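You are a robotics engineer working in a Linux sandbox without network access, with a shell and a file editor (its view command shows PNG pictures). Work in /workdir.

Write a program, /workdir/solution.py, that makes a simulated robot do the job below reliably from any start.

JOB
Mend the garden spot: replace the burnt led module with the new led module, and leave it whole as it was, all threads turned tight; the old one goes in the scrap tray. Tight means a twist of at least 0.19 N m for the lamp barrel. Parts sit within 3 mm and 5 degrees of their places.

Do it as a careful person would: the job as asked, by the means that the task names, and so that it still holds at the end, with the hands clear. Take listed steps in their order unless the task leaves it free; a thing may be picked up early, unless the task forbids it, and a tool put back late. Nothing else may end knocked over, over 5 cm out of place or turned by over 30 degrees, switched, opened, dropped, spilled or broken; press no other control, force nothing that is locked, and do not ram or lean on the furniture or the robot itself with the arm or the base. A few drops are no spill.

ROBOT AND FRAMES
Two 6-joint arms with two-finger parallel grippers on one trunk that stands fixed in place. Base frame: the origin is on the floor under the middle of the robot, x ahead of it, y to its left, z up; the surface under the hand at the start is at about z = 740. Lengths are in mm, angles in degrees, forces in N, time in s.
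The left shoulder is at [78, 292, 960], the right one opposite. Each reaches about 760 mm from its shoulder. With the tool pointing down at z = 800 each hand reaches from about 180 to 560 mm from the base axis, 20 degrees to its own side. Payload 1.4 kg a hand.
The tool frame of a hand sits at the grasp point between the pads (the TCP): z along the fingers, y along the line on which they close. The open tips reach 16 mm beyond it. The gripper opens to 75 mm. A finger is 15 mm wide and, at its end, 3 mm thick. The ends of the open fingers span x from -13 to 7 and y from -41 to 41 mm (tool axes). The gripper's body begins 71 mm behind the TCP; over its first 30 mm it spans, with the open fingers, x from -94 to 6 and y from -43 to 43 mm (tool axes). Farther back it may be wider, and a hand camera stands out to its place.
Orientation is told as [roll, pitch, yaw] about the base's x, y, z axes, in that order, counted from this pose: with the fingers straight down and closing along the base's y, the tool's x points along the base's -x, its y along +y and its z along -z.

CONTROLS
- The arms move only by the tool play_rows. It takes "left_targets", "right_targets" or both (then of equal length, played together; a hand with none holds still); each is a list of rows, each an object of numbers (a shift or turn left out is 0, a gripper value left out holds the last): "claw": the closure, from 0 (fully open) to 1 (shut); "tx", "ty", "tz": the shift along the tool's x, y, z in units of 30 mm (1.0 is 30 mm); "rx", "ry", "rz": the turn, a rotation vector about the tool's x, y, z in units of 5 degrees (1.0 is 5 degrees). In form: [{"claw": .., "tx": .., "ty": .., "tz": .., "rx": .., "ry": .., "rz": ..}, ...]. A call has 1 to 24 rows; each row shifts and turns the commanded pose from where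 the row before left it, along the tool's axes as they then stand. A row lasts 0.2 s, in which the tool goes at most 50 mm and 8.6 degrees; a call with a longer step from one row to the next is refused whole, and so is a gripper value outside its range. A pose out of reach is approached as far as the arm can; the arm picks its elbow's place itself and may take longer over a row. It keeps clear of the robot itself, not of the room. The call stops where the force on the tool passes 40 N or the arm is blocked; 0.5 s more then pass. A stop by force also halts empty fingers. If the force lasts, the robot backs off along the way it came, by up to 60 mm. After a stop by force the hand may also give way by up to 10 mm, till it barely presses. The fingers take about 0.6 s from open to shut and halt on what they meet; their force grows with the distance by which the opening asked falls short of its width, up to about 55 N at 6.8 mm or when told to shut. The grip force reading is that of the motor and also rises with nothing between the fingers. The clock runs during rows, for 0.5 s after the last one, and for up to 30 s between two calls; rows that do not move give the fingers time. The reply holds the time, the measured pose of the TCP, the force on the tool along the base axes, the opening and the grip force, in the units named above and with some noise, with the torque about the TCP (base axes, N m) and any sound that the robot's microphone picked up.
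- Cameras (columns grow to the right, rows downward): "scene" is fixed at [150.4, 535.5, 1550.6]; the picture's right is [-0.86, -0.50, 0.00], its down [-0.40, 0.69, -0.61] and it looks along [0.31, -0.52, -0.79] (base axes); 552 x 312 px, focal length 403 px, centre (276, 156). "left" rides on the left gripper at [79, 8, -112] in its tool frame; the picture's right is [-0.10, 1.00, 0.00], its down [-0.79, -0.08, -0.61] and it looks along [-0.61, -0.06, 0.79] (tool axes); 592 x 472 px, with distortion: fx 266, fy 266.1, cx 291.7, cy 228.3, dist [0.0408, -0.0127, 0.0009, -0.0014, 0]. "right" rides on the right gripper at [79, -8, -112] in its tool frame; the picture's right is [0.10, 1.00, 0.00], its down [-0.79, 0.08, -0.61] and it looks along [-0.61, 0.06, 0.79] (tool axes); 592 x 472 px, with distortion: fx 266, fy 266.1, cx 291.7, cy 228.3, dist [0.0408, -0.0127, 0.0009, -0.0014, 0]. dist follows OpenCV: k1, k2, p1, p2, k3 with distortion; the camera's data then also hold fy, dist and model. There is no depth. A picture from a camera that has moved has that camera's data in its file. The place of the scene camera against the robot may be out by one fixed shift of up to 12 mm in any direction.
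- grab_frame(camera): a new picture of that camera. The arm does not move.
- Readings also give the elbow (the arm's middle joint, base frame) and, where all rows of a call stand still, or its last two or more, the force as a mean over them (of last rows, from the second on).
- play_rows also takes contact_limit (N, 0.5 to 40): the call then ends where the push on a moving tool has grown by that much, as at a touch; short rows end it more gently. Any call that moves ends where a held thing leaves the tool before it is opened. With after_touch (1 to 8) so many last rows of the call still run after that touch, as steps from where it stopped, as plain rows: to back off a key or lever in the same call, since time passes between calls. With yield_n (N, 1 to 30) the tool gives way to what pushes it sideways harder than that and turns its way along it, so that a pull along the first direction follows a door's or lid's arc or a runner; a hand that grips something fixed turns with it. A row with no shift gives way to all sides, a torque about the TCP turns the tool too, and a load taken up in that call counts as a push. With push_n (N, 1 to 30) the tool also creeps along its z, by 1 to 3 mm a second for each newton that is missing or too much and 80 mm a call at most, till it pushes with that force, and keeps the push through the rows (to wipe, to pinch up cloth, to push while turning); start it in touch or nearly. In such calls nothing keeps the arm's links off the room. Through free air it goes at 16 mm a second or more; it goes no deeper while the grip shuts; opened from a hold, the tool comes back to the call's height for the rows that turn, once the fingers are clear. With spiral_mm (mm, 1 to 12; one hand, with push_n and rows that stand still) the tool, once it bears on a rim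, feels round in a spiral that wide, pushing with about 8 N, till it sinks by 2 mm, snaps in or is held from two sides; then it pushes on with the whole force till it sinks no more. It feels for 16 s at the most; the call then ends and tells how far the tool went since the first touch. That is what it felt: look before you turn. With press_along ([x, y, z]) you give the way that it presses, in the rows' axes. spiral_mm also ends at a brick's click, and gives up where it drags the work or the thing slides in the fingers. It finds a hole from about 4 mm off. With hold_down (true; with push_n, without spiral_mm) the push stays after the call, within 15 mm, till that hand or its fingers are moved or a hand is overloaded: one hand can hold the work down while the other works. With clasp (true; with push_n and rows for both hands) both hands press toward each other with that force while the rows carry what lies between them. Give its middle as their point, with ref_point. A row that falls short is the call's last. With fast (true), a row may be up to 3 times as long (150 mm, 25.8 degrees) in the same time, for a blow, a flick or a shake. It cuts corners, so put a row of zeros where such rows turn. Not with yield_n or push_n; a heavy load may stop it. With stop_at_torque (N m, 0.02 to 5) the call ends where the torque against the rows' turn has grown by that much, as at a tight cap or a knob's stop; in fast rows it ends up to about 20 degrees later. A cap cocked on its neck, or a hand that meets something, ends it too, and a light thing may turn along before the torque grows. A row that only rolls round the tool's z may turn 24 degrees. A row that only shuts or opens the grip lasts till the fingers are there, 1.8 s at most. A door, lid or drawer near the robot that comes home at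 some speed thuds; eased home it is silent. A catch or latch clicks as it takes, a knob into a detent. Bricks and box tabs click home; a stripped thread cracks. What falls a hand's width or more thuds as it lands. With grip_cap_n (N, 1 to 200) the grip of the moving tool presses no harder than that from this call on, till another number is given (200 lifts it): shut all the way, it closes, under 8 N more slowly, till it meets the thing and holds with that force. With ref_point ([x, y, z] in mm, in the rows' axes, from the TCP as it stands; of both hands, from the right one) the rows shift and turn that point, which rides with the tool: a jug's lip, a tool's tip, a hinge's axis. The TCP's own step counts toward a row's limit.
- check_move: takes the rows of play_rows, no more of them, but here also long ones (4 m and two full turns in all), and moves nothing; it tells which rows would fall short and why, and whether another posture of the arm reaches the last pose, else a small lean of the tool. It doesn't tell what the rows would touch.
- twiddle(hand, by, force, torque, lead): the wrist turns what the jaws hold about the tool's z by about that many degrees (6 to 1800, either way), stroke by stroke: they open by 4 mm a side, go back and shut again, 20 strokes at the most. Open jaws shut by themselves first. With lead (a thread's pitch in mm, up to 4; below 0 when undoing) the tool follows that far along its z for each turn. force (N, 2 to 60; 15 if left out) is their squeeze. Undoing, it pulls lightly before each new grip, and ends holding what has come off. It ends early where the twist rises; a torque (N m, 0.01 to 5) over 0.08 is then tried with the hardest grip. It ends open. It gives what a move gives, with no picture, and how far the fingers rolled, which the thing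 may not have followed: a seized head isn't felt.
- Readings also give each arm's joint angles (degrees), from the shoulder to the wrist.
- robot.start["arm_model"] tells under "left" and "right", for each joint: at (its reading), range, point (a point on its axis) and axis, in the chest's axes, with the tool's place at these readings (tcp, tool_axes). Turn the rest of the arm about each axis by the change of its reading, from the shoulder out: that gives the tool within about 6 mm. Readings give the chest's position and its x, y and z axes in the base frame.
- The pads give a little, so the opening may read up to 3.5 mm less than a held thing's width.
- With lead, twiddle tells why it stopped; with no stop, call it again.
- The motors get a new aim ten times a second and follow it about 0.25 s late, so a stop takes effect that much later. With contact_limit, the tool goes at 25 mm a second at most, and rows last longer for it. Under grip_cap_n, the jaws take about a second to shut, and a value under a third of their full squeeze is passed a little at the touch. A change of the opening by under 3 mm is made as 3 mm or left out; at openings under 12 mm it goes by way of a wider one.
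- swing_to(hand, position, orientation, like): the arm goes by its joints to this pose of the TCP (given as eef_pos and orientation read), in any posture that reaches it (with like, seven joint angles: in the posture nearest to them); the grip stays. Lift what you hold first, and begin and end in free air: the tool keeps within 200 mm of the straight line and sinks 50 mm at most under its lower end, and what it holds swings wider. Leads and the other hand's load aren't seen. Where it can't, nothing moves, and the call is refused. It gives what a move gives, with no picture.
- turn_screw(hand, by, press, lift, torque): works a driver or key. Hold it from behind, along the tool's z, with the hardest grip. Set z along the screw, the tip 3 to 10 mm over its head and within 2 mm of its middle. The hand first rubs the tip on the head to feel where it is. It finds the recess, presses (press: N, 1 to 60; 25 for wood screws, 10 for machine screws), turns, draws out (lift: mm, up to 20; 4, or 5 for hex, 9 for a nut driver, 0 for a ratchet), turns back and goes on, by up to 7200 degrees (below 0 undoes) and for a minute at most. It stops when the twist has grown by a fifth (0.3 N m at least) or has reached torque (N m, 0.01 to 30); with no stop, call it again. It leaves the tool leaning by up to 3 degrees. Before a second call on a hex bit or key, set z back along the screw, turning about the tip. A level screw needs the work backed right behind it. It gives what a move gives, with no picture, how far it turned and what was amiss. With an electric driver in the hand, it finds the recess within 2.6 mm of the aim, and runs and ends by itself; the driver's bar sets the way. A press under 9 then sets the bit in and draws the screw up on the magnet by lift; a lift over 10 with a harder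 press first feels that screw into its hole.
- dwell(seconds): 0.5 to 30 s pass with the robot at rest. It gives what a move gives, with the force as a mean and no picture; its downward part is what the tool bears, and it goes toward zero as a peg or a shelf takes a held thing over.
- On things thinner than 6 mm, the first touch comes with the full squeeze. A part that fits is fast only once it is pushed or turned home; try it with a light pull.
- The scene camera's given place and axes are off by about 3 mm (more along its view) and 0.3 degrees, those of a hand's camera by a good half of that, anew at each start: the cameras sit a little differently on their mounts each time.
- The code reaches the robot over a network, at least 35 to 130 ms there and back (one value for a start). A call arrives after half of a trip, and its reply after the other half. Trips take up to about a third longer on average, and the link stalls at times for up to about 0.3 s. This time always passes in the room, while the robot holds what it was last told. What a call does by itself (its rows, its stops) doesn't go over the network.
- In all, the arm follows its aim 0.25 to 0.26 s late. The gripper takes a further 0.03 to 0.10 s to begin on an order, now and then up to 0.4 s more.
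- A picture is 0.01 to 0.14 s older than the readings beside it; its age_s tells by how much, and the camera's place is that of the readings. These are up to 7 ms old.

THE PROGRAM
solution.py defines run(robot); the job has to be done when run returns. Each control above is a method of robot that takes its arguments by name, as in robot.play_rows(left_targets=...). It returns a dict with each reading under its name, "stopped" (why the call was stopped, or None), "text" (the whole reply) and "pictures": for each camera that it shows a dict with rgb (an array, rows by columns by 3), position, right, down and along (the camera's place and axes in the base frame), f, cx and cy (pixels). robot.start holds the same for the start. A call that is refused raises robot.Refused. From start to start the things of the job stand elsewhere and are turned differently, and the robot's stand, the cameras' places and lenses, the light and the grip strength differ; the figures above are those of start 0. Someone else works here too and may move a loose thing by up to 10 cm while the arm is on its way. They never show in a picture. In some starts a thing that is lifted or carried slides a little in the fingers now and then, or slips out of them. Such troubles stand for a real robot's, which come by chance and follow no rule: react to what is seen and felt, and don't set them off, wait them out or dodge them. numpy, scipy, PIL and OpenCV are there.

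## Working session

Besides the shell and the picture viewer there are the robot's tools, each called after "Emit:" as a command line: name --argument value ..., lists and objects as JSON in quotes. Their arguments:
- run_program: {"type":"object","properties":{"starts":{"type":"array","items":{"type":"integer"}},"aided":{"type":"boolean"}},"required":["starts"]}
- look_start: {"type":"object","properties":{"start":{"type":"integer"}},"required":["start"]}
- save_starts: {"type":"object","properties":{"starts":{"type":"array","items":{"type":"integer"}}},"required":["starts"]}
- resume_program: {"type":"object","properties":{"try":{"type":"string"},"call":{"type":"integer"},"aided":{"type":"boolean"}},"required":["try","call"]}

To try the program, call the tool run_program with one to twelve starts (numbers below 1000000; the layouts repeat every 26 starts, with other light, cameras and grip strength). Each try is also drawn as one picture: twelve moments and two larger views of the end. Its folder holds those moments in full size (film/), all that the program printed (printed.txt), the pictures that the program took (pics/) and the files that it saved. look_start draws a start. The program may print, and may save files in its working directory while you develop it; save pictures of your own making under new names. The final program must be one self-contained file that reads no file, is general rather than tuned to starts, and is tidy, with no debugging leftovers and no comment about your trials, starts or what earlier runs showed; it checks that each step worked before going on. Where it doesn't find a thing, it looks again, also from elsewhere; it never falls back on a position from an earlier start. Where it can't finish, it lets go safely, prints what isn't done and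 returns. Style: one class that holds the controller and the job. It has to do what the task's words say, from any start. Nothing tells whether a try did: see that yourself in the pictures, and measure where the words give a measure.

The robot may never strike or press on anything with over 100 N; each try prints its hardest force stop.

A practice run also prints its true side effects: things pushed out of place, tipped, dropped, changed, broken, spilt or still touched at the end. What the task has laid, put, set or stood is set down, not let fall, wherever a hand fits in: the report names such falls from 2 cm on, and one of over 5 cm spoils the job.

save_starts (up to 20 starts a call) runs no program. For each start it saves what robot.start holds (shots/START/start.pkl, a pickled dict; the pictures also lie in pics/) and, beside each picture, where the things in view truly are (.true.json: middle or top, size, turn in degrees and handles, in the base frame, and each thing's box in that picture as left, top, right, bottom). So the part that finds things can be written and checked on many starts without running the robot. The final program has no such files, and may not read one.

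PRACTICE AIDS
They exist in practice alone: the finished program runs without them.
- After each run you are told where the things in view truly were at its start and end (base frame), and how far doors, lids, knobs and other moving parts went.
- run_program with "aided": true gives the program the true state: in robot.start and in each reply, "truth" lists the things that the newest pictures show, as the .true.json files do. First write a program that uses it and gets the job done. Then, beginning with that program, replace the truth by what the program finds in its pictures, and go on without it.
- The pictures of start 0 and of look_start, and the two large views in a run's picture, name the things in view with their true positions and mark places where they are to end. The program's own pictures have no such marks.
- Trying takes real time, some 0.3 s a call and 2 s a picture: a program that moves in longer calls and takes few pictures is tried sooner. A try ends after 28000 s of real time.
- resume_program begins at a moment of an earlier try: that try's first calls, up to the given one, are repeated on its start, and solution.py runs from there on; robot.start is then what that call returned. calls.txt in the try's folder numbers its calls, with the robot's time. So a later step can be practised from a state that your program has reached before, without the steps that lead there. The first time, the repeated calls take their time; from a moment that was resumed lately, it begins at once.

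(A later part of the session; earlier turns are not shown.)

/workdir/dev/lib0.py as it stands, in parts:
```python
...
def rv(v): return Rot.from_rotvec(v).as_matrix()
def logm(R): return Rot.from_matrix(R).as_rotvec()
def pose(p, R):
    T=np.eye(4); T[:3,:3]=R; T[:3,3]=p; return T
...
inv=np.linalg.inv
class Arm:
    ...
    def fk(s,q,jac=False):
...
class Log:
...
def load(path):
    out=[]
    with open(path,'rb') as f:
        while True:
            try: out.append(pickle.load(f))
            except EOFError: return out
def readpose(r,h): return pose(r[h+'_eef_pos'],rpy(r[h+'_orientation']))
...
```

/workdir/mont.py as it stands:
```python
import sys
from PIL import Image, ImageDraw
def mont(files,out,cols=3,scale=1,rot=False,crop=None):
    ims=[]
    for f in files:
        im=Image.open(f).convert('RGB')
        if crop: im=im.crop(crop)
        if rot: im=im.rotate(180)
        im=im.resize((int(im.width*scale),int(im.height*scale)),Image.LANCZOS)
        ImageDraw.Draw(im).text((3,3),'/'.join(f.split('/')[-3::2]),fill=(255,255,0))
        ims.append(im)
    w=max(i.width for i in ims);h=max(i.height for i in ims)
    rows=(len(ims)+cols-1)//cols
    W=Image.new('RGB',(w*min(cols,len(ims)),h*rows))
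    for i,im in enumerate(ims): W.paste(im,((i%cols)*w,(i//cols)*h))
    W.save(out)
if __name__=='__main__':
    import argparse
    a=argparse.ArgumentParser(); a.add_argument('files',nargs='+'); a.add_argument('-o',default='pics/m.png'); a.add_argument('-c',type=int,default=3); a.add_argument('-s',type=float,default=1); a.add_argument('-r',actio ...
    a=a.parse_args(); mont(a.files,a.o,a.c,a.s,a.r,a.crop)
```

```bash
cd /workdir; cat > dev/a1.py <<'EOF'
from lib0 import *
L=load('../runs/006_start3/log.pkl'); arm=Arm(L[0][2],'left')
prev=None
for n,kw,r in L:
    if n=='note':
        A=arm.fk(kw['qc']);B=arm.fk(kw['qm'])
        print(A[:3,3], B[:3,3]-A[:3,3], np.degrees(logm(B[:3,:3]@A[:3,:3].T)))
EOF
cd dev; python3 a1.py
```

```text
[400. 150. 930.] [-1.3  1.5  0.8] [0.08 0.18 0.8 ]
[397.86 150.   927.63] [-0.56  0.3   1.07] [-0.01  0.    0.48]
[395.71 150.02 925.29] [ 0.79 -0.42  2.21] [-0.29 -0.31  0.22]
[393.54 150.06 922.98] [ 1.56 -0.96  1.42] [-0.31 -0.3   0.1 ]
[391.37 150.12 920.7 ] [ 2.13 -0.82  0.9 ] [-0.42 -0.25 -0.05]
[389.19 150.2  918.44] [ 3.01 -1.2   2.16] [-0.71 -0.56 -0.29]
[386.99 150.29 916.21] [ 3.11 -1.09  1.59] [-0.49 -0.44 -0.45]
[384.79 150.41 914.  ] [ 3.11 -1.31  1.7 ] [-0.65 -0.47 -0.6 ]
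[382.58 150.55 911.83] [ 3.02 -1.15  1.37] [-0.44 -0.34 -0.86]
[380.36 150.71 909.68] [ 2.24 -0.21  1.32] [-0.61 -0.37 -0.5 ]
[378.13 150.89 907.56] [ 2.07 -0.29  0.64] [-0.57 -0.38 -0.59]
[378.13 150.89 907.56] [ 2.07 -0.29  0.64] [-0.53 -0.29 -0.59]
[378.13 150.89 907.56] [ 2.17 -0.39  0.74] [-0.57 -0.38 -0.59]
[380.36 150.71 909.68] [ 0.64 -0.01 -0.88] [-0.22  0.   -0.45]
[382.58 150.55 911.83] [-0.88  0.25 -2.03] [ 0.08  0.3  -0.31]
[384.79 150.41 914.  ] [ 0.61 -0.71 -0.1 ] [ 0.08 -0.04 -0.16]
[386.99 150.29 916.21] [ 0.91  1.51 -1.01] [0.24 0.21 0.26]
[389.19 150.2  918.44] [-1.19  1.5  -1.14] [0.36 0.38 0.38]
[391.37 150.12 920.7 ] [-1.47  1.78 -1.9 ] [0.6  0.6  0.53]
[393.54 150.06 922.98] [-2.34  2.54 -1.18] [0.45 0.67 0.8 ]
[395.71 150.02 925.29] [-2.01  1.88 -1.39] [0.47 0.66 0.42]
[397.86 150.   927.63] [-2.56  1.9  -2.03] [0.66 0.79 0.58]
[400. 150. 930.] [-2.9  2.  -3. ] [0.54 0.96 0.73]
[402.13 150.02 932.39] [-1.93  1.48 -1.29] [0.48 0.56 0.39]
[404.25 150.06 934.81] [-3.25  1.44 -2.91] [0.65 0.92 0.62]
[406.35 150.12 937.26] [-1.85  1.68 -2.36] [0.48 0.57 0.74]
[408.44 150.2  939.73] [-1.84  1.8  -2.93] [0.61 0.85 0.57]
[410.52 150.3  942.23] [-0.92  1.2  -1.53] [0.52 0.68 0.79]
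[410.52 150.3  942.23] [-0.92  1.2  -1.43] [0.52 0.68 0.79]
[400. 150. 930.] [ 0.7 -1.6  1.5] [-0.34 -0.5  -0.53]
[400. 150. 930.] [ 0.6 -1.6  1.4] [-0.3  -0.41 -0.53]
[389.19 150.2  918.44] [ 1.91 -1.8   1.16] [-0.75 -0.65 -0.7 ]
[389.19 150.2  918.44] [ 1.81 -1.8   1.06] [-0.71 -0.56 -0.59]
[366.9  152.08 897.37] [ 1.1  -0.88  1.63] [-0.85 -0.62 -0.81]
[366.9  152.08 897.37] [ 0.3  -0.48  0.63] [-0.59 -0.53 -0.57]
[366.9  152.08 897.37] [ 0.2  -0.38  0.53] [-0.59 -0.53 -0.57]
```

```bash
cd /workdir; cat > dev/e2.py <<'EOF'
def run(robot):
    robot=Log(robot)
    def look(h,p,o):
        try:
            robot.swing_to(hand=h, position=p, orientation=o); r=robot.dwell(seconds=0.5); robot.grab_frame(camera=h)
            print(robot.n,r[h+'_eef_pos'],r[h+'_orientation'],r[h+'_joint angles'])
        except robot.Refused as e: print('refused',p,o,e)
    robot.swing_to(hand='right', position=[300,-300,950], orientation=[0,0,0])
    for p,o in [([360,120,900],[0,0,-30]),([410,93,890],[0,0,-30]),([410,93,890],[0,0,-70]),([400,93,890],[0,0,30]),([390,93,890],[0,15,0]),([410,93,890],[0,-20,-30]),([410,93,840],[0,-20,-30]),([410,93,840],[0,0,-30]),([410,93,840],[0,0,0]),([410,93,930],[0,0,0]),([340,93,900],[0,0,0]),([340,93,800],[0,0,0]),([300,300,950],[0,0,0])]:
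        look('left',p,o)
    for p,o in [([360,40,900],[0,0,45]),([410,93,890],[0,-20,45]),([410,93,890],[0,-20,10]),([360,40,850],[0,-10,45]),([300,-300,950],[0,0,0])]:
        look('right',p,o)
    for c in [0.25,0.45,0.63,1]:
        r=robot.play_rows(left_targets=[{'claw':c}]*5,right_targets=[{'claw':c}]*5); print(c,r['left_finger_gap'],r['left_grasp_force']); robot.grab_frame(camera='left'); robot.grab_frame(camera='right')
EOF
cat dev/lib0.py dev/e2.py > solution.py
```

```text
(no output)
```

Emit:
run_program --starts '[3]' --aided true

```text
start 3: the program ran to its end; ended at 54 s after 67 calls; force stops 0; side effects: none; picture: runs/007_start3/film.png
truly, at the start (base frame, mm): led module middle [443.0, 356.0, 751.0], turned -121.0 degrees; honeycomb louvre middle [410.0, 93.0, 852.0], turned -90.0 degrees; lamp barrel middle [410.0, 93.0, 827.0], turned -90.0 degrees; scrap tray top [380.0, -137.0, 744.0], turned -79.0 degrees; scrap tray middle [380.0, -137.0, 754.0], turned -79.0 degrees; spares tray middle [443.0, 356.0, 747.0], turned -121.0 degrees; leaflet middle [655.0, 68.0, 873.0], turned -93.0 degrees
truly, at the end (base frame, mm): led module middle [443.0, 356.0, 751.0], turned -121.0 degrees; honeycomb louvre middle [410.0, 93.0, 852.0], turned -90.0 degrees; lamp barrel middle [410.0, 93.0, 827.0], turned -85.0 degrees; scrap tray top [380.0, -137.0, 744.0], turned -79.0 degrees; spares tray middle [443.0, 356.0, 747.0], turned -121.0 degrees; scrap tray middle [380.0, -137.0, 754.0], turned -79.0 degrees; leaflet middle [655.0, 68.0, 873.0], turned -93.0 degrees
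4 [358.9, 120.9, 900.4] [0.2, 0.2, -29.4] [30.9, 28.6, 0.0, 86.9, 64.7, 90.2, 1.4]
7 [410.8, 92.1, 890.6] [0.2, -0.7, -29.5] [30.6, 42.4, 0.0, 66.7, 70.2, 90.2, 1.1]
10 [408.1, 94.5, 888.7] [-0.2, 0.6, -69.4] [34.3, 40.6, 0.0, 70.5, 69.5, 90.2, -35.2]
13 [398.4, 95.1, 888.9] [0.6, 0.3, 29.4] [26.0, 35.6, 0.0, 78.6, 66.4, 90.1, 55.4]
16 [392.2, 93.4, 889.8] [0.3, 14.5, 0.5] [26.4, 52.5, 0.0, 53.2, 87.3, 83.8, 26.2]
19 [407.4, 92.8, 888.0] [-0.7, -19.1, -29.4] [30.5, 23.6, 0.0, 96.9, 40.3, 89.6, 1.0]
22 [407.9, 92.6, 841.4] [-0.7, -19.6, -29.4] [30.6, 27.0, 0.0, 103.2, 30.1, 89.7, 1.0]
25 [410.9, 92.5, 840.9] [0.0, -0.6, -29.6] [30.5, 44.8, 0.0, 74.1, 60.5, 90.0, 0.9]
28 [408.9, 93.9, 838.4] [0.4, 0.5, -0.7] [27.8, 44.3, 0.0, 75.7, 60.6, 90.1, 27.1]
31 [411.3, 93.7, 927.6] [0.3, -0.1, -0.7] [27.7, 41.2, 0.0, 60.4, 78.4, 90.3, 27.0]
34 [338.3, 94.6, 898.9] [0.6, 0.5, -0.7] [32.7, 27.0, 0.0, 89.7, 64.0, 90.2, 31.9]
37 [339.7, 93.7, 801.6] [0.3, 0.1, -0.6] [32.7, 35.0, 0.0, 100.9, 44.3, 90.2, 32.0]
40 [301.9, 300.1, 949.5] [0.2, -0.3, 0.4] [0.1, 3.2, 0.0, 108.2, 68.3, 90.2, 0.5]
43 [362.4, 43.3, 900.8] [0.3, -1.1, 45.4] [48.3, 60.3, 0.0, 31.9, 86.7, 89.8, 2.9]
46 [407.5, 91.9, 887.4] [0.5, -19.3, 45.1] [48.4, 54.2, 0.0, 46.3, 60.2, 90.6, 3.1]
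49 [410.5, 94.9, 892.2] [0.5, -20.3, 10.5] [49.4, 57.8, 0.0, 38.2, 67.6, 102.2, 37.0]
52 [359.2, 38.4, 847.7] [-0.5, -9.4, 44.5] [48.6, 45.7, 0.0, 70.0, 54.9, 91.1, 4.0]
55 [300.9, -300.9, 949.4] [-0.5, -0.2, -0.5] [0.0, 3.1, 0.0, 108.3, 68.4, 90.5, 0.5]
0.25 55.9 0.1
0.45 41.0 0.0
0.63 28.1 0.0
1 0.0 42.8
```

```bash
cd /workdir; d=$(ls -d runs/* | tail -1); python3 mont.py -r -c 4 -s 0.8 $(ls $d/pics/*.png | tail -n +4 | head -16)
```

```text
(no output)
```

View /workdir/pics/m.png

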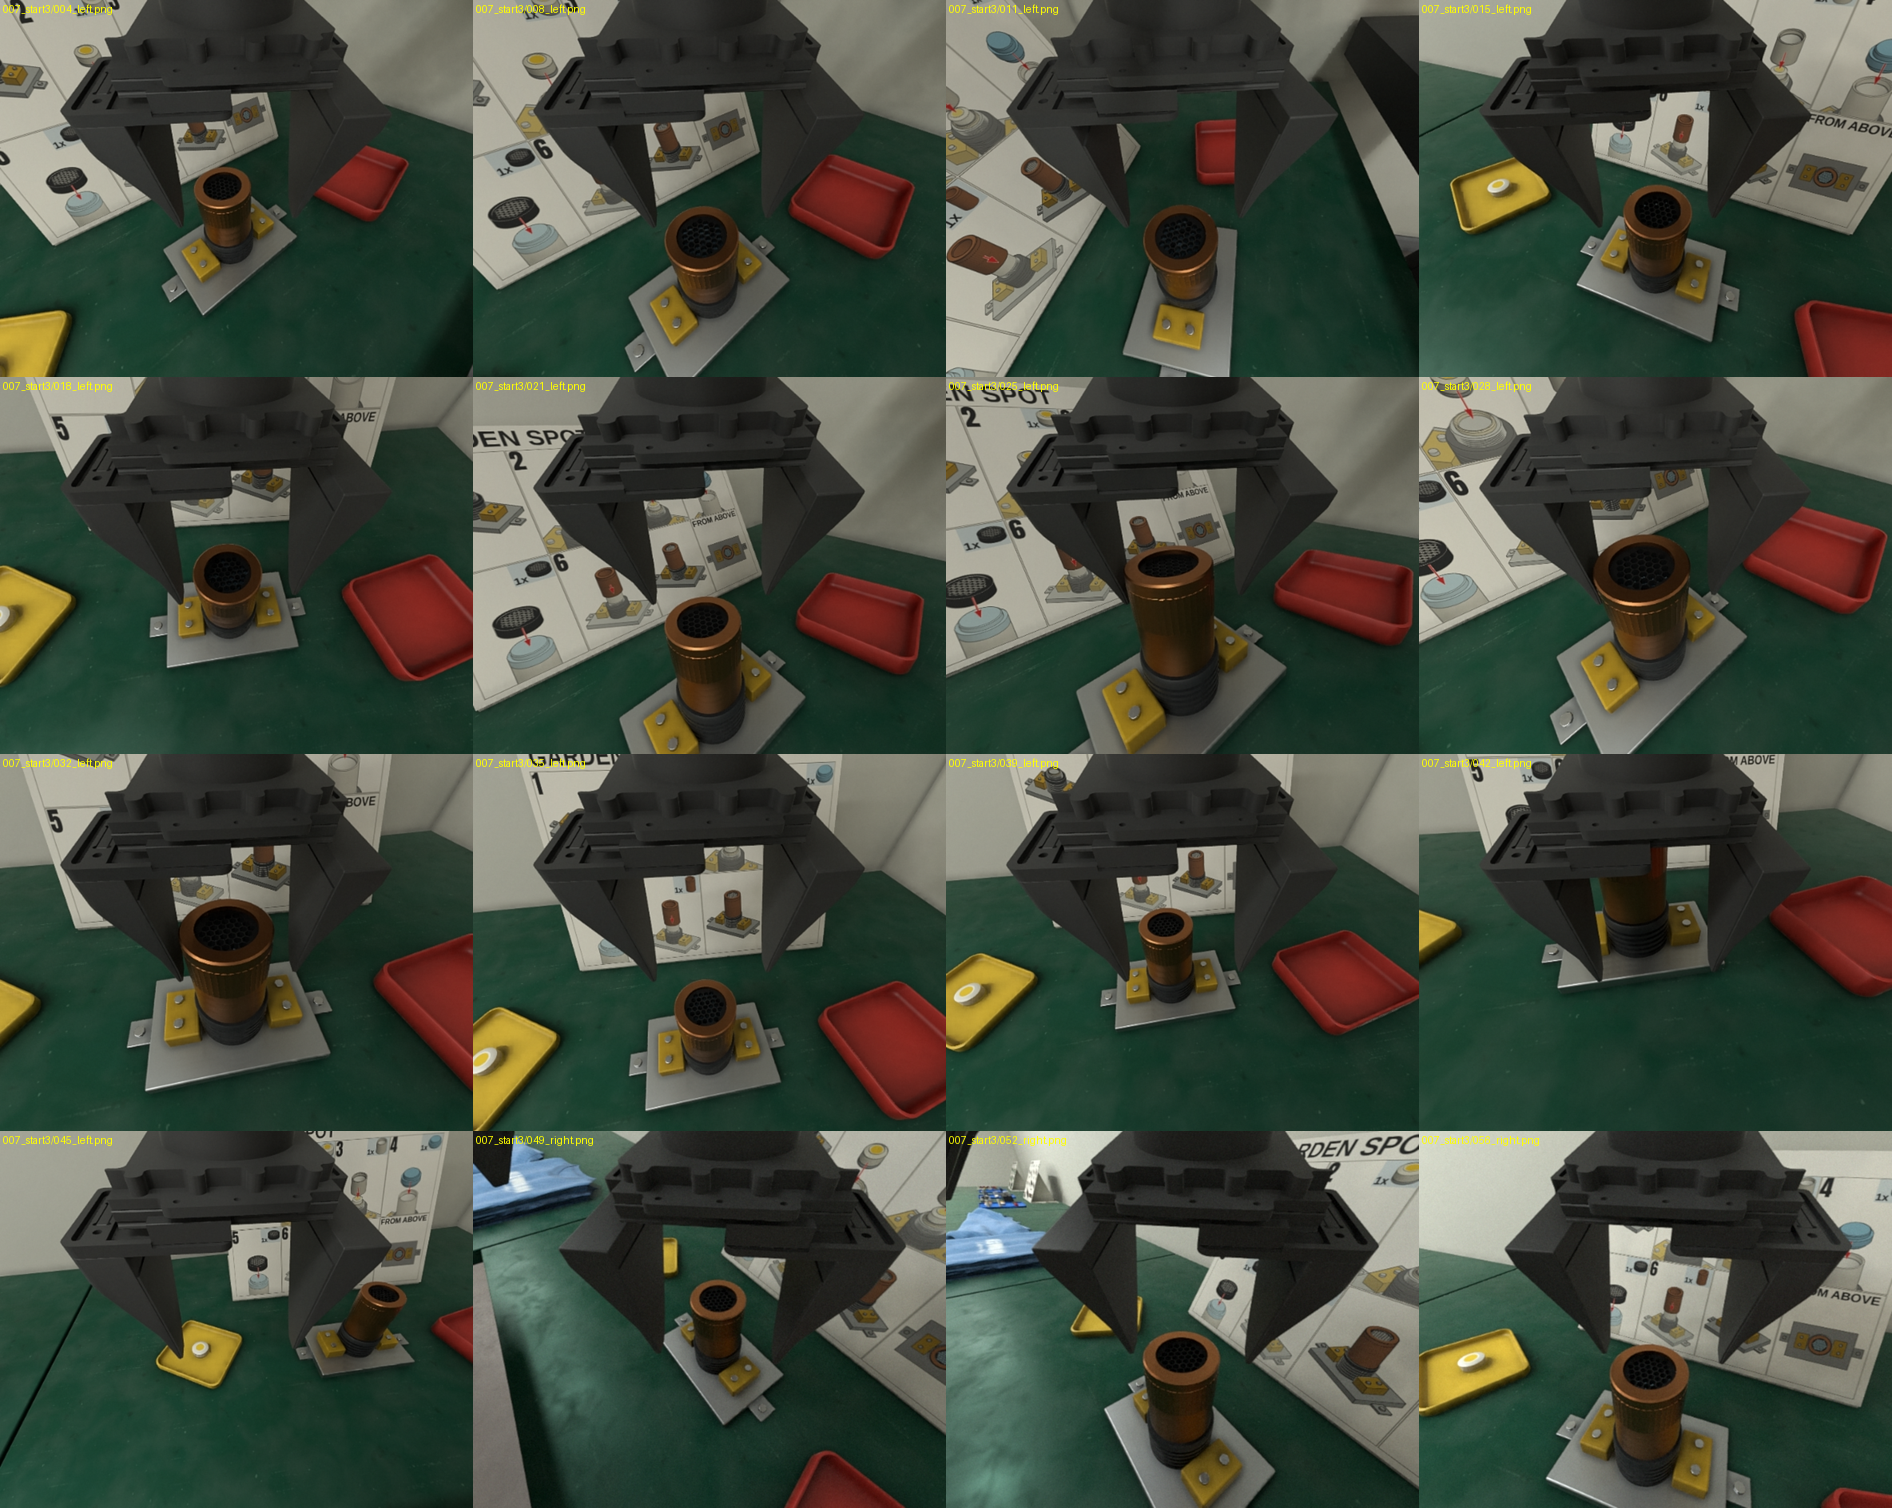

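```bash
cd /workdir; cat > zoom.py <<'EOF'
import sys,cv2,numpy as np
def zoom(f,x0,y0,x1,y1,s,out,gamma=0.7,rot=True):
    im=cv2.imread(f) if isinstance(f,str) else f
    if rot: im=im[::-1,::-1]
    c=cv2.resize(im[y0:y1,x0:x1],None,fx=s,fy=s,interpolation=cv2.INTER_CUBIC)
    c=(255*(c/255.)**gamma).astype(np.uint8)
    for x in range((x0+9)//10*10,x1,10):
        X=int((x-x0+.5)*s); cv2.line(c,(X,0),(X,8),(0,255,255),1)
        if x%20==0: cv2.putText(c,str(x),(X-12,20),0,0.4,(0,255,255))
    for y in range((y0+9)//10*10,y1,10):
        Y=int((y-y0+.5)*s); cv2.line(c,(0,Y),(8,Y),(0,255,255),1)
        if y%20==0: cv2.putText(c,str(y),(10,Y+4),0,0.4,(0,255,255))
    if out: cv2.imwrite(out,c)
    return c
if __name__=='__main__':
    a=sys.argv; zoom(a[1],*map(int,a[2:7]),a[7] if len(a)>7 else 'pics/z.png')
EOF
d=runs/007_start3/pics; python3 zoom.py $d/032_left.png 150 170 430 430 5 pics/a.png;  python3 zoom.py $d/025_left.png 150 200 450 472 5 pics/b.png
```

```text
(no output)
```

View /workdir/pics/a.png

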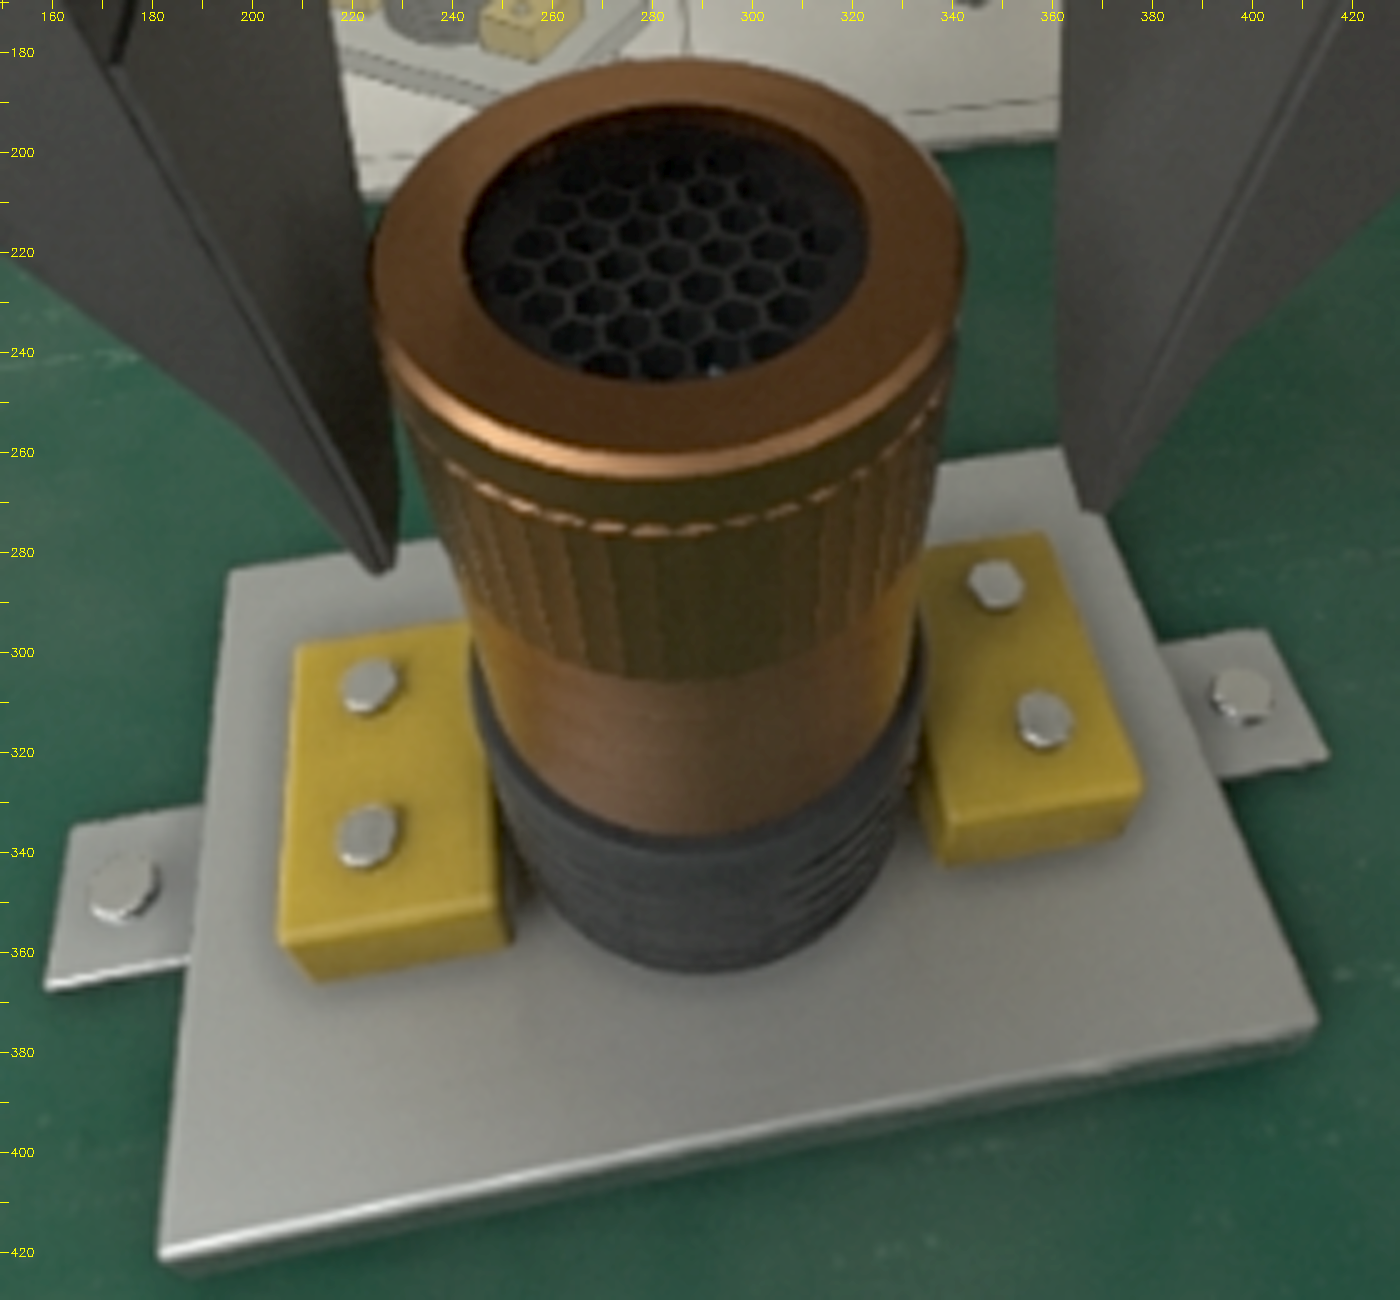

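View /workdir/pics/b.png

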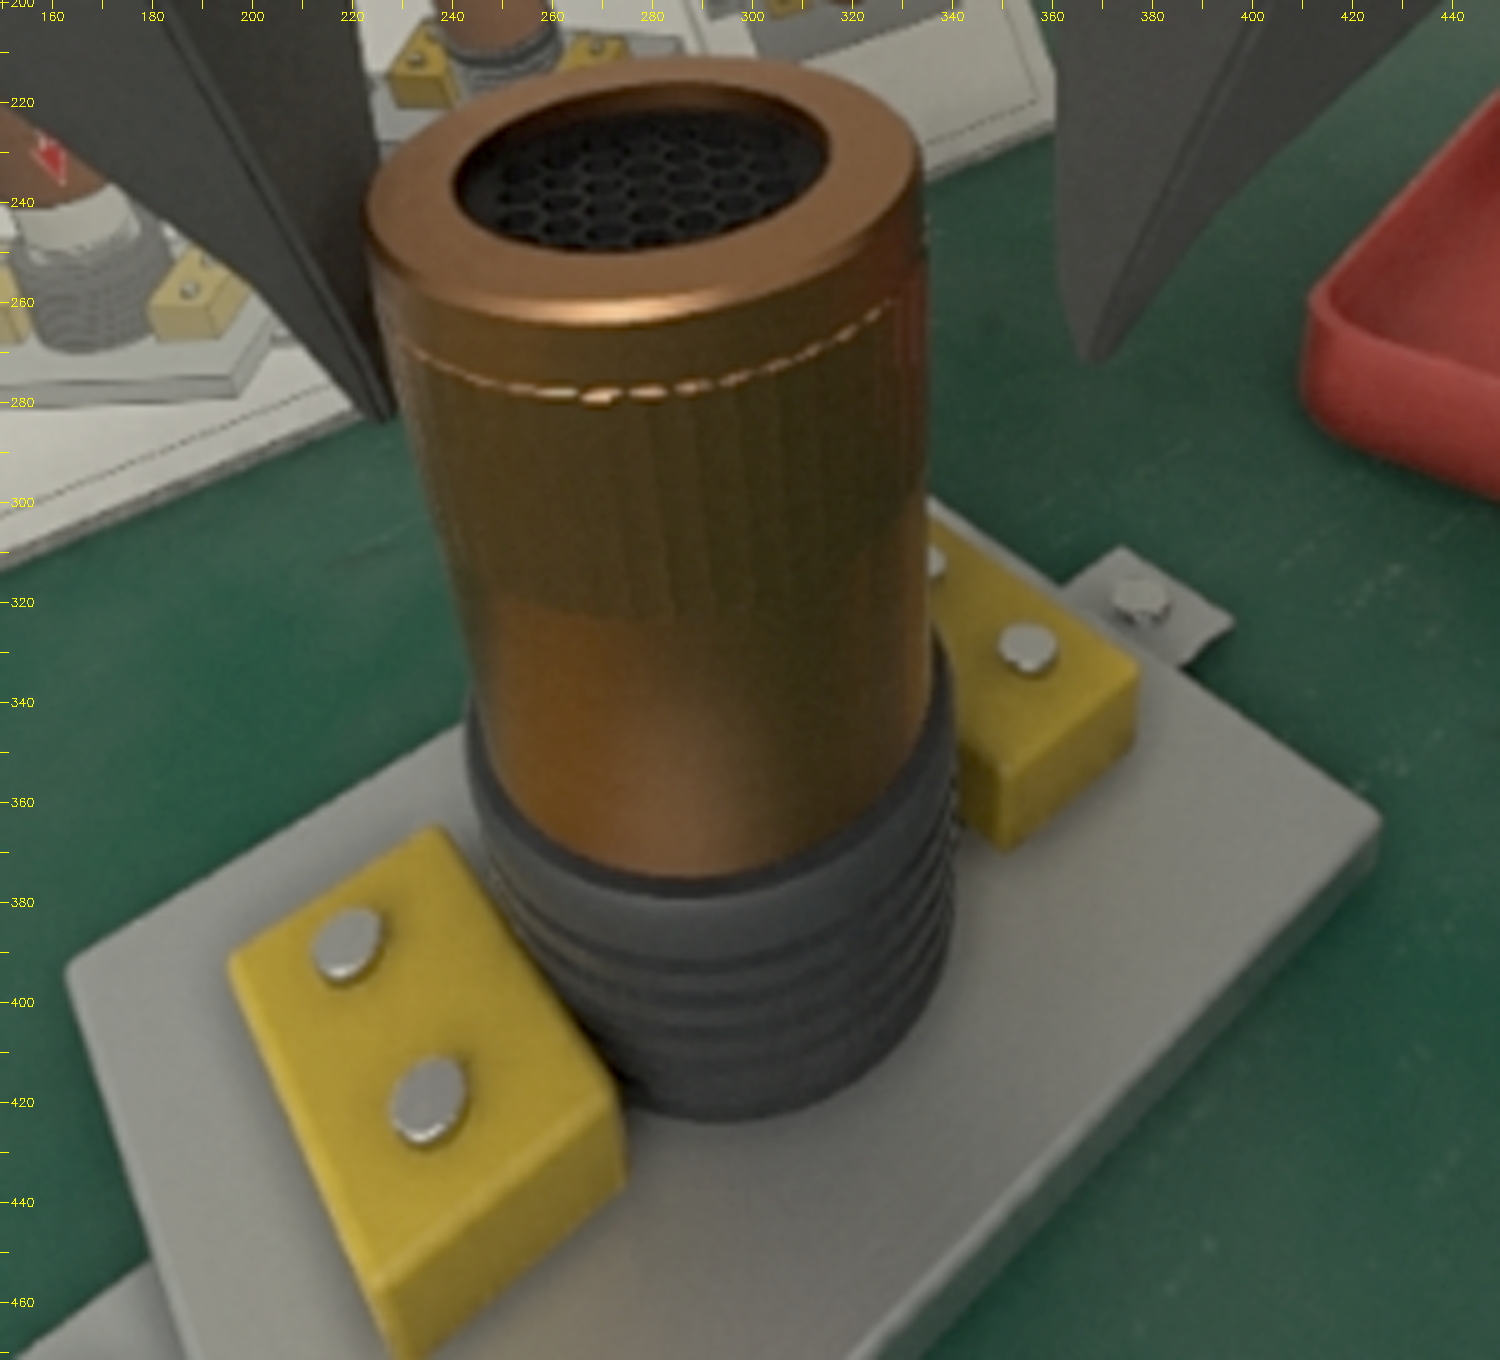

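```bash
cd /workdir/dev; cat > a2.py <<'EOF'
from lib0 import *
import cv2
from scipy.optimize import least_squares
L=load('../runs/007_start3/log.pkl')
pics=[list(r['pictures'].values())[0] for n,kw,r in L if n=='grab_frame']
def campose(p): return pose(p['position'],Rot.from_matrix(np.array([p['right'],p['down'],p['along']]).T).as_matrix())
def proj(p,T,X):
    X=(np.atleast_2d(X)-T[:3,3])@T[:3,:3]
    K=np.array([[p['f'],0,p['cx']],[0,p['fy'],p['cy']],[0,0,1]])
    return cv2.projectPoints(X,np.zeros(3),np.zeros(3),K,p['dist'])[0][:,0]
names='a b hp c d1 d2 hb e f hs g k ht m hts ri'.split()
x0=dict(a=55,b=75,hp=10,c=25,d1=30,d2=60,hb=28,e=12,f=45,hs=31,g=12,k=100,ht=2,m=88,hts=5,ri=18)
def obs(P):
    globals().update(P)
    A=[((-a,b,hp),160,1252),((-a,-b,hp),1317,1018),((a,b,hp),230,572),((a,-b,hp),1060,449),((-c,d2,hb),280,938),((-c,d1,hb),497,898),((c,d2,hb),297,648),((-c,d2,hp),315,980),((-c,d1,hp),513,940),((-c,-d2,hb),1141,785),((-c,-d1,hb),945,818),((c,-d2,hb),1045,534),((-c,-d1,hp),945,866),((-c,-d2,hp),1122,835),((e,f,hs),368,682),((-e,f,hs),366,832),((e,-f,hs),996,582),((-e,-f,hs),1044,717),((-g,k,ht),46,988),((g,k,ht),72,828),((-g,-k,ht),1329,755),((g,-k,ht),1267,630),((0,m,hts),122,882),((0,-m,hts),1242,690),((-a,b,0),190,1279),((0,0,122),667,228)]
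    B=[((a,b,hp),66,970),((-a,-b,hp),1381,818),((c,d2,hb),229,963),((c,d1,hb),437,826),((-c,d1,hb),617,1090),((-c,d2,hb),375,1290),((-c,d1,hp),626,1185),((-c,-d2,hb),1138,665),((-c,-d1,hb),1003,765),((-c,-d1,hp),1005,852),((-c,-d2,hp),1134,742),((e,f,hs),345,940),((-e,f,hs),427,1095),((-e,-f,hs),1027,645),((-g,-k,ht),1234,620),((g,-k,ht),1122,547),((0,-m,hts),1141,597),((-a,-b,0),1374,862),((0,0,122),642,162)]
    return [(8,A,170),(6,B,200)]
O=np.array([410,93,740.])
def res(x):
    out=[]
    for j,(i,A,y0) in enumerate(obs(dict(zip(names,x)))):
        d=x[len(names)+6*j:][:6]; T=campose(pics[i]); T=pose(T[:3,3]+d[:3],rv(d[3:])@T[:3,:3])
        uv=np.array([[591-(150+X/5-.5),471-(y0+Y/5-.5)] for _,X,Y in A])
        out.append((proj(pics[i],T,np.array([q[0] for q in A])+O)-uv).ravel())
    return np.concatenate(out+[[x[len(names)-1]-18]])
s=least_squares(res,np.r_[[x0[n] for n in names],np.zeros(12)],loss='soft_l1')
print(dict(zip(names,s.x.round(1).tolist()))); print(s.fun)
for j in range(2): d=s.x[len(names)+6*j:][:6]; print(d[:3],np.degrees(d[3:]))
EOF
python3 a2.py
```

```text
{'a': 50.4, 'b': 75.6, 'hp': 11.1, 'c': 21.5, 'd1': 31.2, 'd2': 58.9, 'hb': 28.1, 'e': 11.4, 'f': 47.3, 'hs': 32.2, 'g': 11.9, 'k': 99.3, 'ht': 2.8, 'm': 89.0, 'hts': 6.1, 'ri': 18.0}
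[-0.04 -0.63 -0.21 -0.46 -0.92  0.05 -1.09  0.15 -0.08  0.16  0.32  0.11 -0.44 -0.21  0.4  -0.37 -0.07 -0.79 -0.42  0.47 -1.15  0.42  0.46  0.16  1.11  0.03  0.42  0.22 -0.34  0.03 -0.06  0.03  0.09
 -0.01  0.06  0.3   0.56  0.19  0.04 -0.21 -0.02 -0.18  0.58  0.13  0.04 -0.26  0.01  0.01  0.22  1.43 -0.03 -0.26 -0.04  0.63 -0.16  1.49  0.16 -0.13 -0.05 -0.51  0.89 -0.27  0.33  0.23 -1.02  1.01
 -0.13  0.35 -0.64 -0.98 -0.09 -0.69  0.24 -0.91  0.   -0.25 -0.33 -0.15 -0.55  0.49  0.06  0.24  0.22 -0.35  0.26  0.15  0.49 -0.3   0.17  0.21  0.  ]
[-16.11  -0.88  -5.18] [-0.42 -5.32 -3.77]
[-10.12  -0.38  -1.8 ] [-0.29 -5.85 -3.23]
```

```bash
cd /workdir; d=runs/007_start3/pics; ls $d/*.png | tail -10; python3 - <<'EOF'
import glob,cv2,numpy as np
from zoom import zoom
fs=sorted(glob.glob('runs/007_start3/pics/*.png'))[-9:]
a=zoom('runs/005_start3/pics/010_left.png',60,0,530,310,2,None,0.5)
b=zoom(fs[3],60,0,530,310,2,None,0.5); c=zoom(fs[5],60,0,530,310,2,None,0.5); d=zoom(fs[7],60,0,530,310,2,None,0.5)
cv2.imwrite('pics/a.png',np.vstack([np.hstack([a,b]),np.hstack([c,d])]))
import pickle,sys
sys.path.insert(0,'dev')
from lib0 import *
for s in range(0,26,2):
    st=pickle.load(open(f'shots/{s}/start.pkl','rb'))
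    for h in ['left','right']:
        p=st['pictures'][h]; T=pose(p['position'],np.array([p['right'],p['down'],p['along']]).T)
        M=inv(readpose(st,h))@T
        print(s,h,M[:3,3],M[:3,2],p['f'],p['cx'],p['cy'],p['dist'],p['rgb'].shape)
EOF
```

```text
runs/007_start3/pics/059_right.png
runs/007_start3/pics/063_right.png
runs/007_start3/pics/065_left.png
runs/007_start3/pics/066_right.png
runs/007_start3/pics/068_left.png
runs/007_start3/pics/069_right.png
runs/007_start3/pics/072_left.png
runs/007_start3/pics/073_right.png
runs/007_start3/pics/075_left.png
runs/007_start3/pics/076_right.png
0 left [  79.2     8.02 -112.1 ] [-0.61 -0.06  0.79] 266.0 291.7 228.3 [ 0.04 -0.01  0.   -0.    0.  ] (472, 592, 3)
0 right [  78.99   -7.3  -112.18] [-0.61  0.06  0.79] 266.0 291.7 228.3 [ 0.04 -0.01  0.   -0.    0.  ] (472, 592, 3)
2 left [  79.28    7.85 -111.88] [-0.61 -0.06  0.79] 266.0 291.7 228.3 [ 0.04 -0.01  0.   -0.    0.  ] (472, 592, 3)
2 right [  78.99   -6.8  -112.28] [-0.61  0.06  0.79] 266.0 291.7 228.3 [ 0.04 -0.01  0.   -0.    0.  ] (472, 592, 3)
4 left [  78.2     7.84 -112.2 ] [-0.61 -0.06  0.79] 266.0 291.7 228.3 [ 0.04 -0.01  0.   -0.    0.  ] (472, 592, 3)
4 right [  78.32   -7.9  -112.53] [-0.61  0.06  0.79] 266.0 291.7 228.3 [ 0.04 -0.01  0.   -0.    0.  ] (472, 592, 3)
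6 left [  78.37    7.05 -111.88] [-0.61 -0.06  0.79] 266.0 291.7 228.3 [ 0.04 -0.01  0.   -0.    0.  ] (472, 592, 3)
6 right [  78.49   -7.94 -112.26] [-0.61  0.06  0.79] 266.0 291.7 228.3 [ 0.04 -0.01  0.   -0.    0.  ] (472, 592, 3)
8 left [  79.38    7.87 -112.12] [-0.61 -0.06  0.79] 266.0 291.7 228.3 [ 0.04 -0.01  0.   -0.    0.  ] (472, 592, 3)
8 right [  79.2    -7.42 -112.26] [-0.61  0.06  0.79] 266.0 291.7 228.3 [ 0.04 -0.01  0.   -0.    0.  ] (472, 592, 3)
10 left [  78.71    7.69 -111.97] [-0.61 -0.06  0.79] 266.0 291.7 228.3 [ 0.04 -0.01  0.   -0.    0.  ] (472, 592, 3)
10 right [  79.01   -7.26 -112.37] [-0.61  0.06  0.79] 266.0 291.7 228.3 [ 0.04 -0.01  0.   -0.    0.  ] (472, 592, 3)
12 left [  78.8     7.7  -112.02] [-0.61 -0.06  0.79] 266.0 291.7 228.3 [ 0.04 -0.01  0.   -0.    0.  ] (472, 592, 3)
12 right [  78.88   -7.33 -112.52] [-0.61  0.06  0.79] 266.0 291.7 228.3 [ 0.04 -0.01  0.   -0.    0.  ] (472, 592, 3)
14 left [  78.79    7.4  -111.89] [-0.61 -0.06  0.79] 266.0 291.7 228.3 [ 0.04 -0.01  0.   -0.    0.  ] (472, 592, 3)
14 right [  78.7    -7.81 -112.2 ] [-0.61  0.06  0.79] 266.0 291.7 228.3 [ 0.04 -0.01  0.   -0.    0.  ] (472, 592, 3)
16 left [  78.77    8.07 -112.43] [-0.61 -0.06  0.79] 266.0 291.7 228.3 [ 0.04 -0.01  0.   -0.    0.  ] (472, 592, 3)
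16 right [  78.41   -7.67 -112.39] [-0.61  0.06  0.79] 266.0 291.7 228.3 [ 0.04 -0.01  0.   -0.    0.  ] (472, 592, 3)
18 left [  79.21    7.06 -111.98] [-0.61 -0.06  0.79] 266.0 291.7 228.3 [ 0.04 -0.01  0.   -0.    0.  ] (472, 592, 3)
18 right [  79.51   -8.09 -112.53] [-0.61  0.06  0.79] 266.0 291.7 228.3 [ 0.04 -0.01  0.   -0.    0.  ] (472, 592, 3)
20 left [  78.92    8.26 -112.16] [-0.61 -0.06  0.79] 266.0 291.7 228.3 [ 0.04 -0.01  0.   -0.    0.  ] (472, 592, 3)
20 right [  78.99   -7.31 -112.27] [-0.61  0.06  0.79] 266.0 291.7 228.3 [ 0.04 -0.01  0.   -0.    0.  ] (472, 592, 3)
22 left [  78.61    7.47 -112.29] [-0.61 -0.06  0.79] 266.0 291.7 228.3 [ 0.04 -0.01  0.   -0.    0.  ] (472, 592, 3)
22 right [  78.79   -8.24 -112.39] [-0.61  0.06  0.79] 266.0 291.7 228.3 [ 0.04 -0.01  0.   -0.    0.  ] (472, 592, 3)
24 left [  79.      7.09 -111.95] [-0.61 -0.06  0.79] 266.0 291.7 228.3 [ 0.04 -0.01  0.   -0.    0.  ] (472, 592, 3)
24 right [  79.09   -8.21 -112.25] [-0.61  0.06  0.79] 266.0 291.7 228.3 [ 0.04 -0.01  0.   -0.    0.  ] (472, 592, 3)
```

View /workdir/pics/a.png

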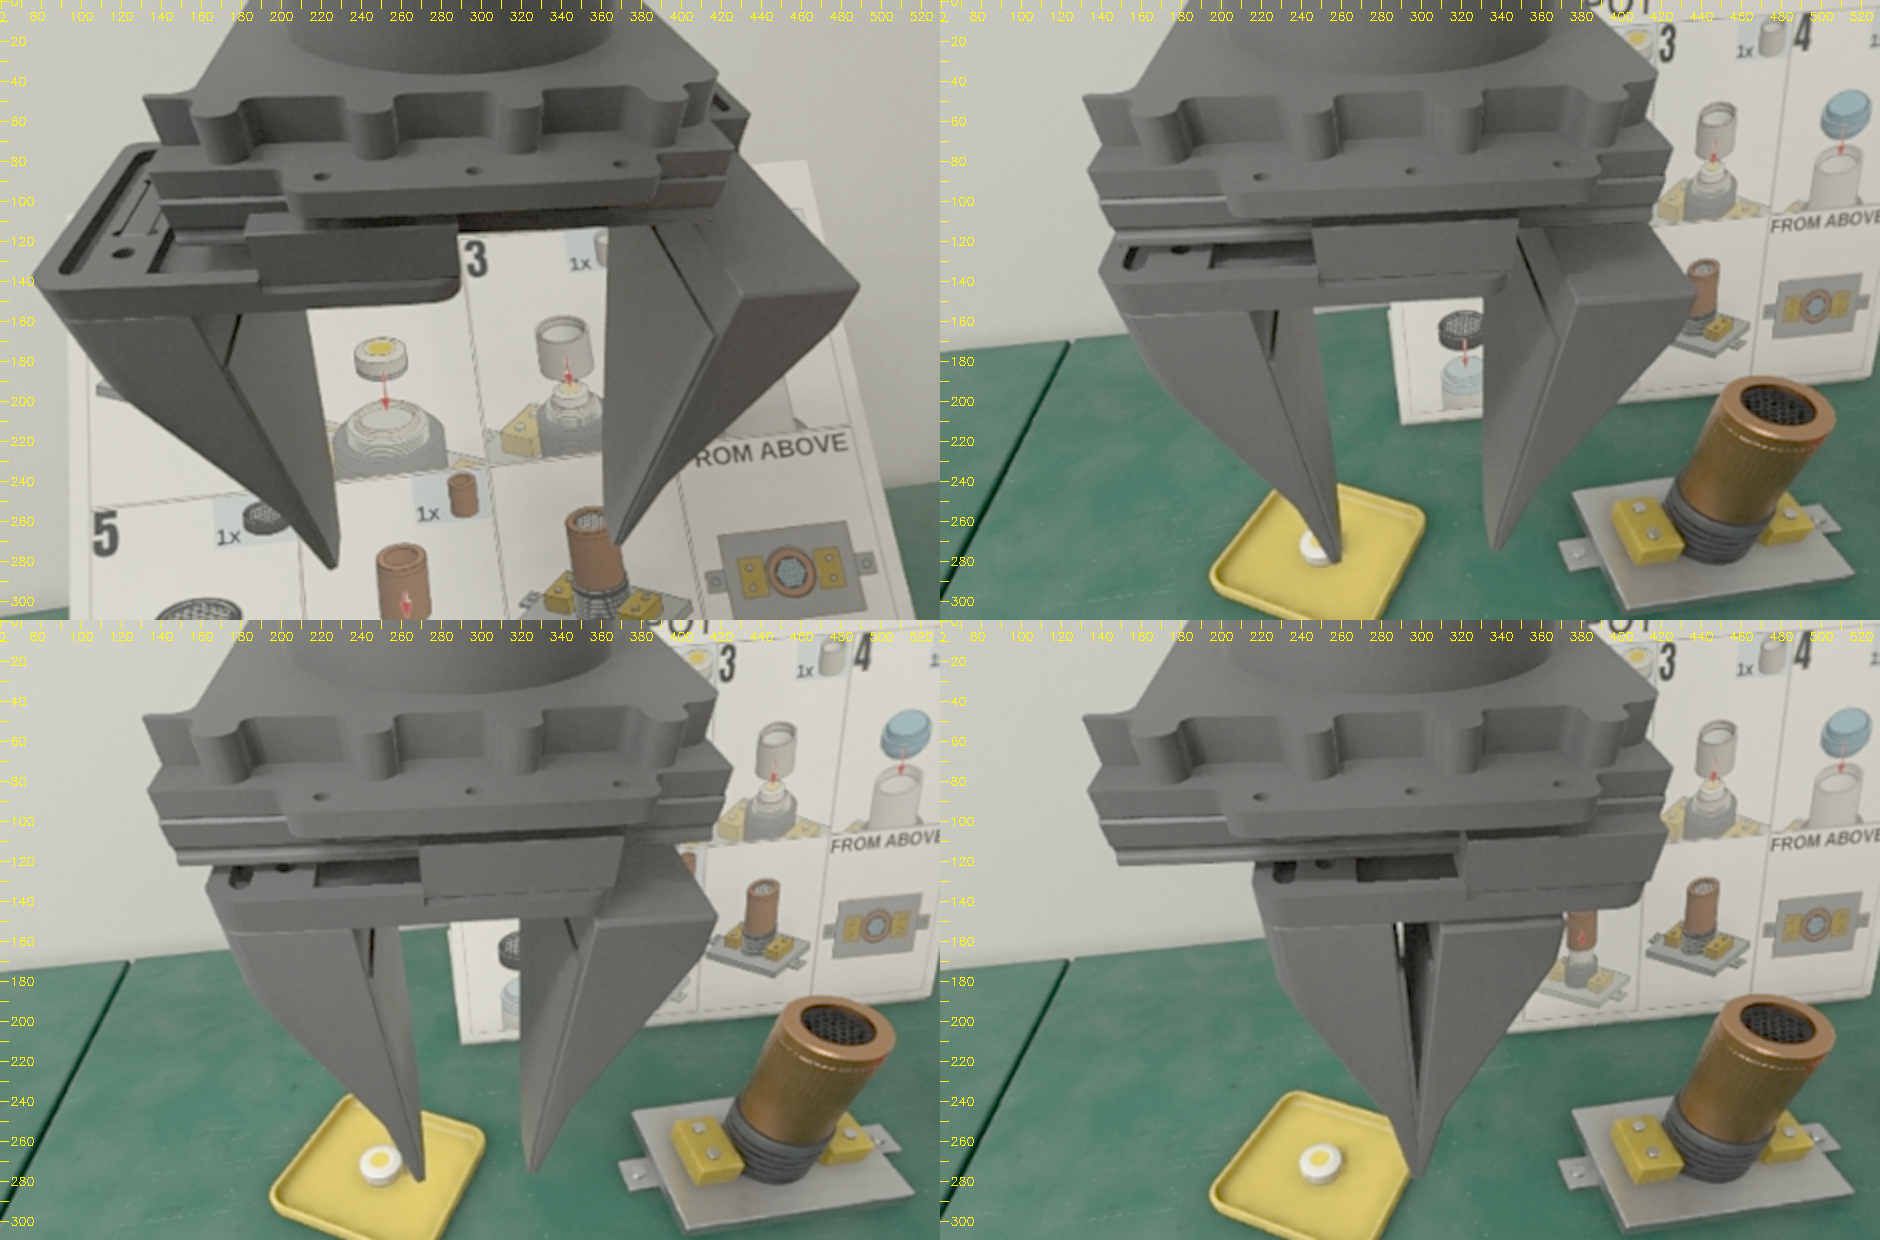

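```bash
cd /workdir; python3 - <<'EOF'
import cv2,numpy as np
from zoom import zoom
rows=[]
for h,x0 in [('left',205),('right',205)]:
    rows.append(np.vstack([np.hstack([zoom(f'shots/{s}/pics/000_{h}.png',x0,235,x0+190,295,2,None,0.5) for s in range(k,k+4)]) for k in (0,4,8)]))
cv2.imwrite('pics/a.png',np.vstack(rows))
EOF
```

```text
(no output)
```

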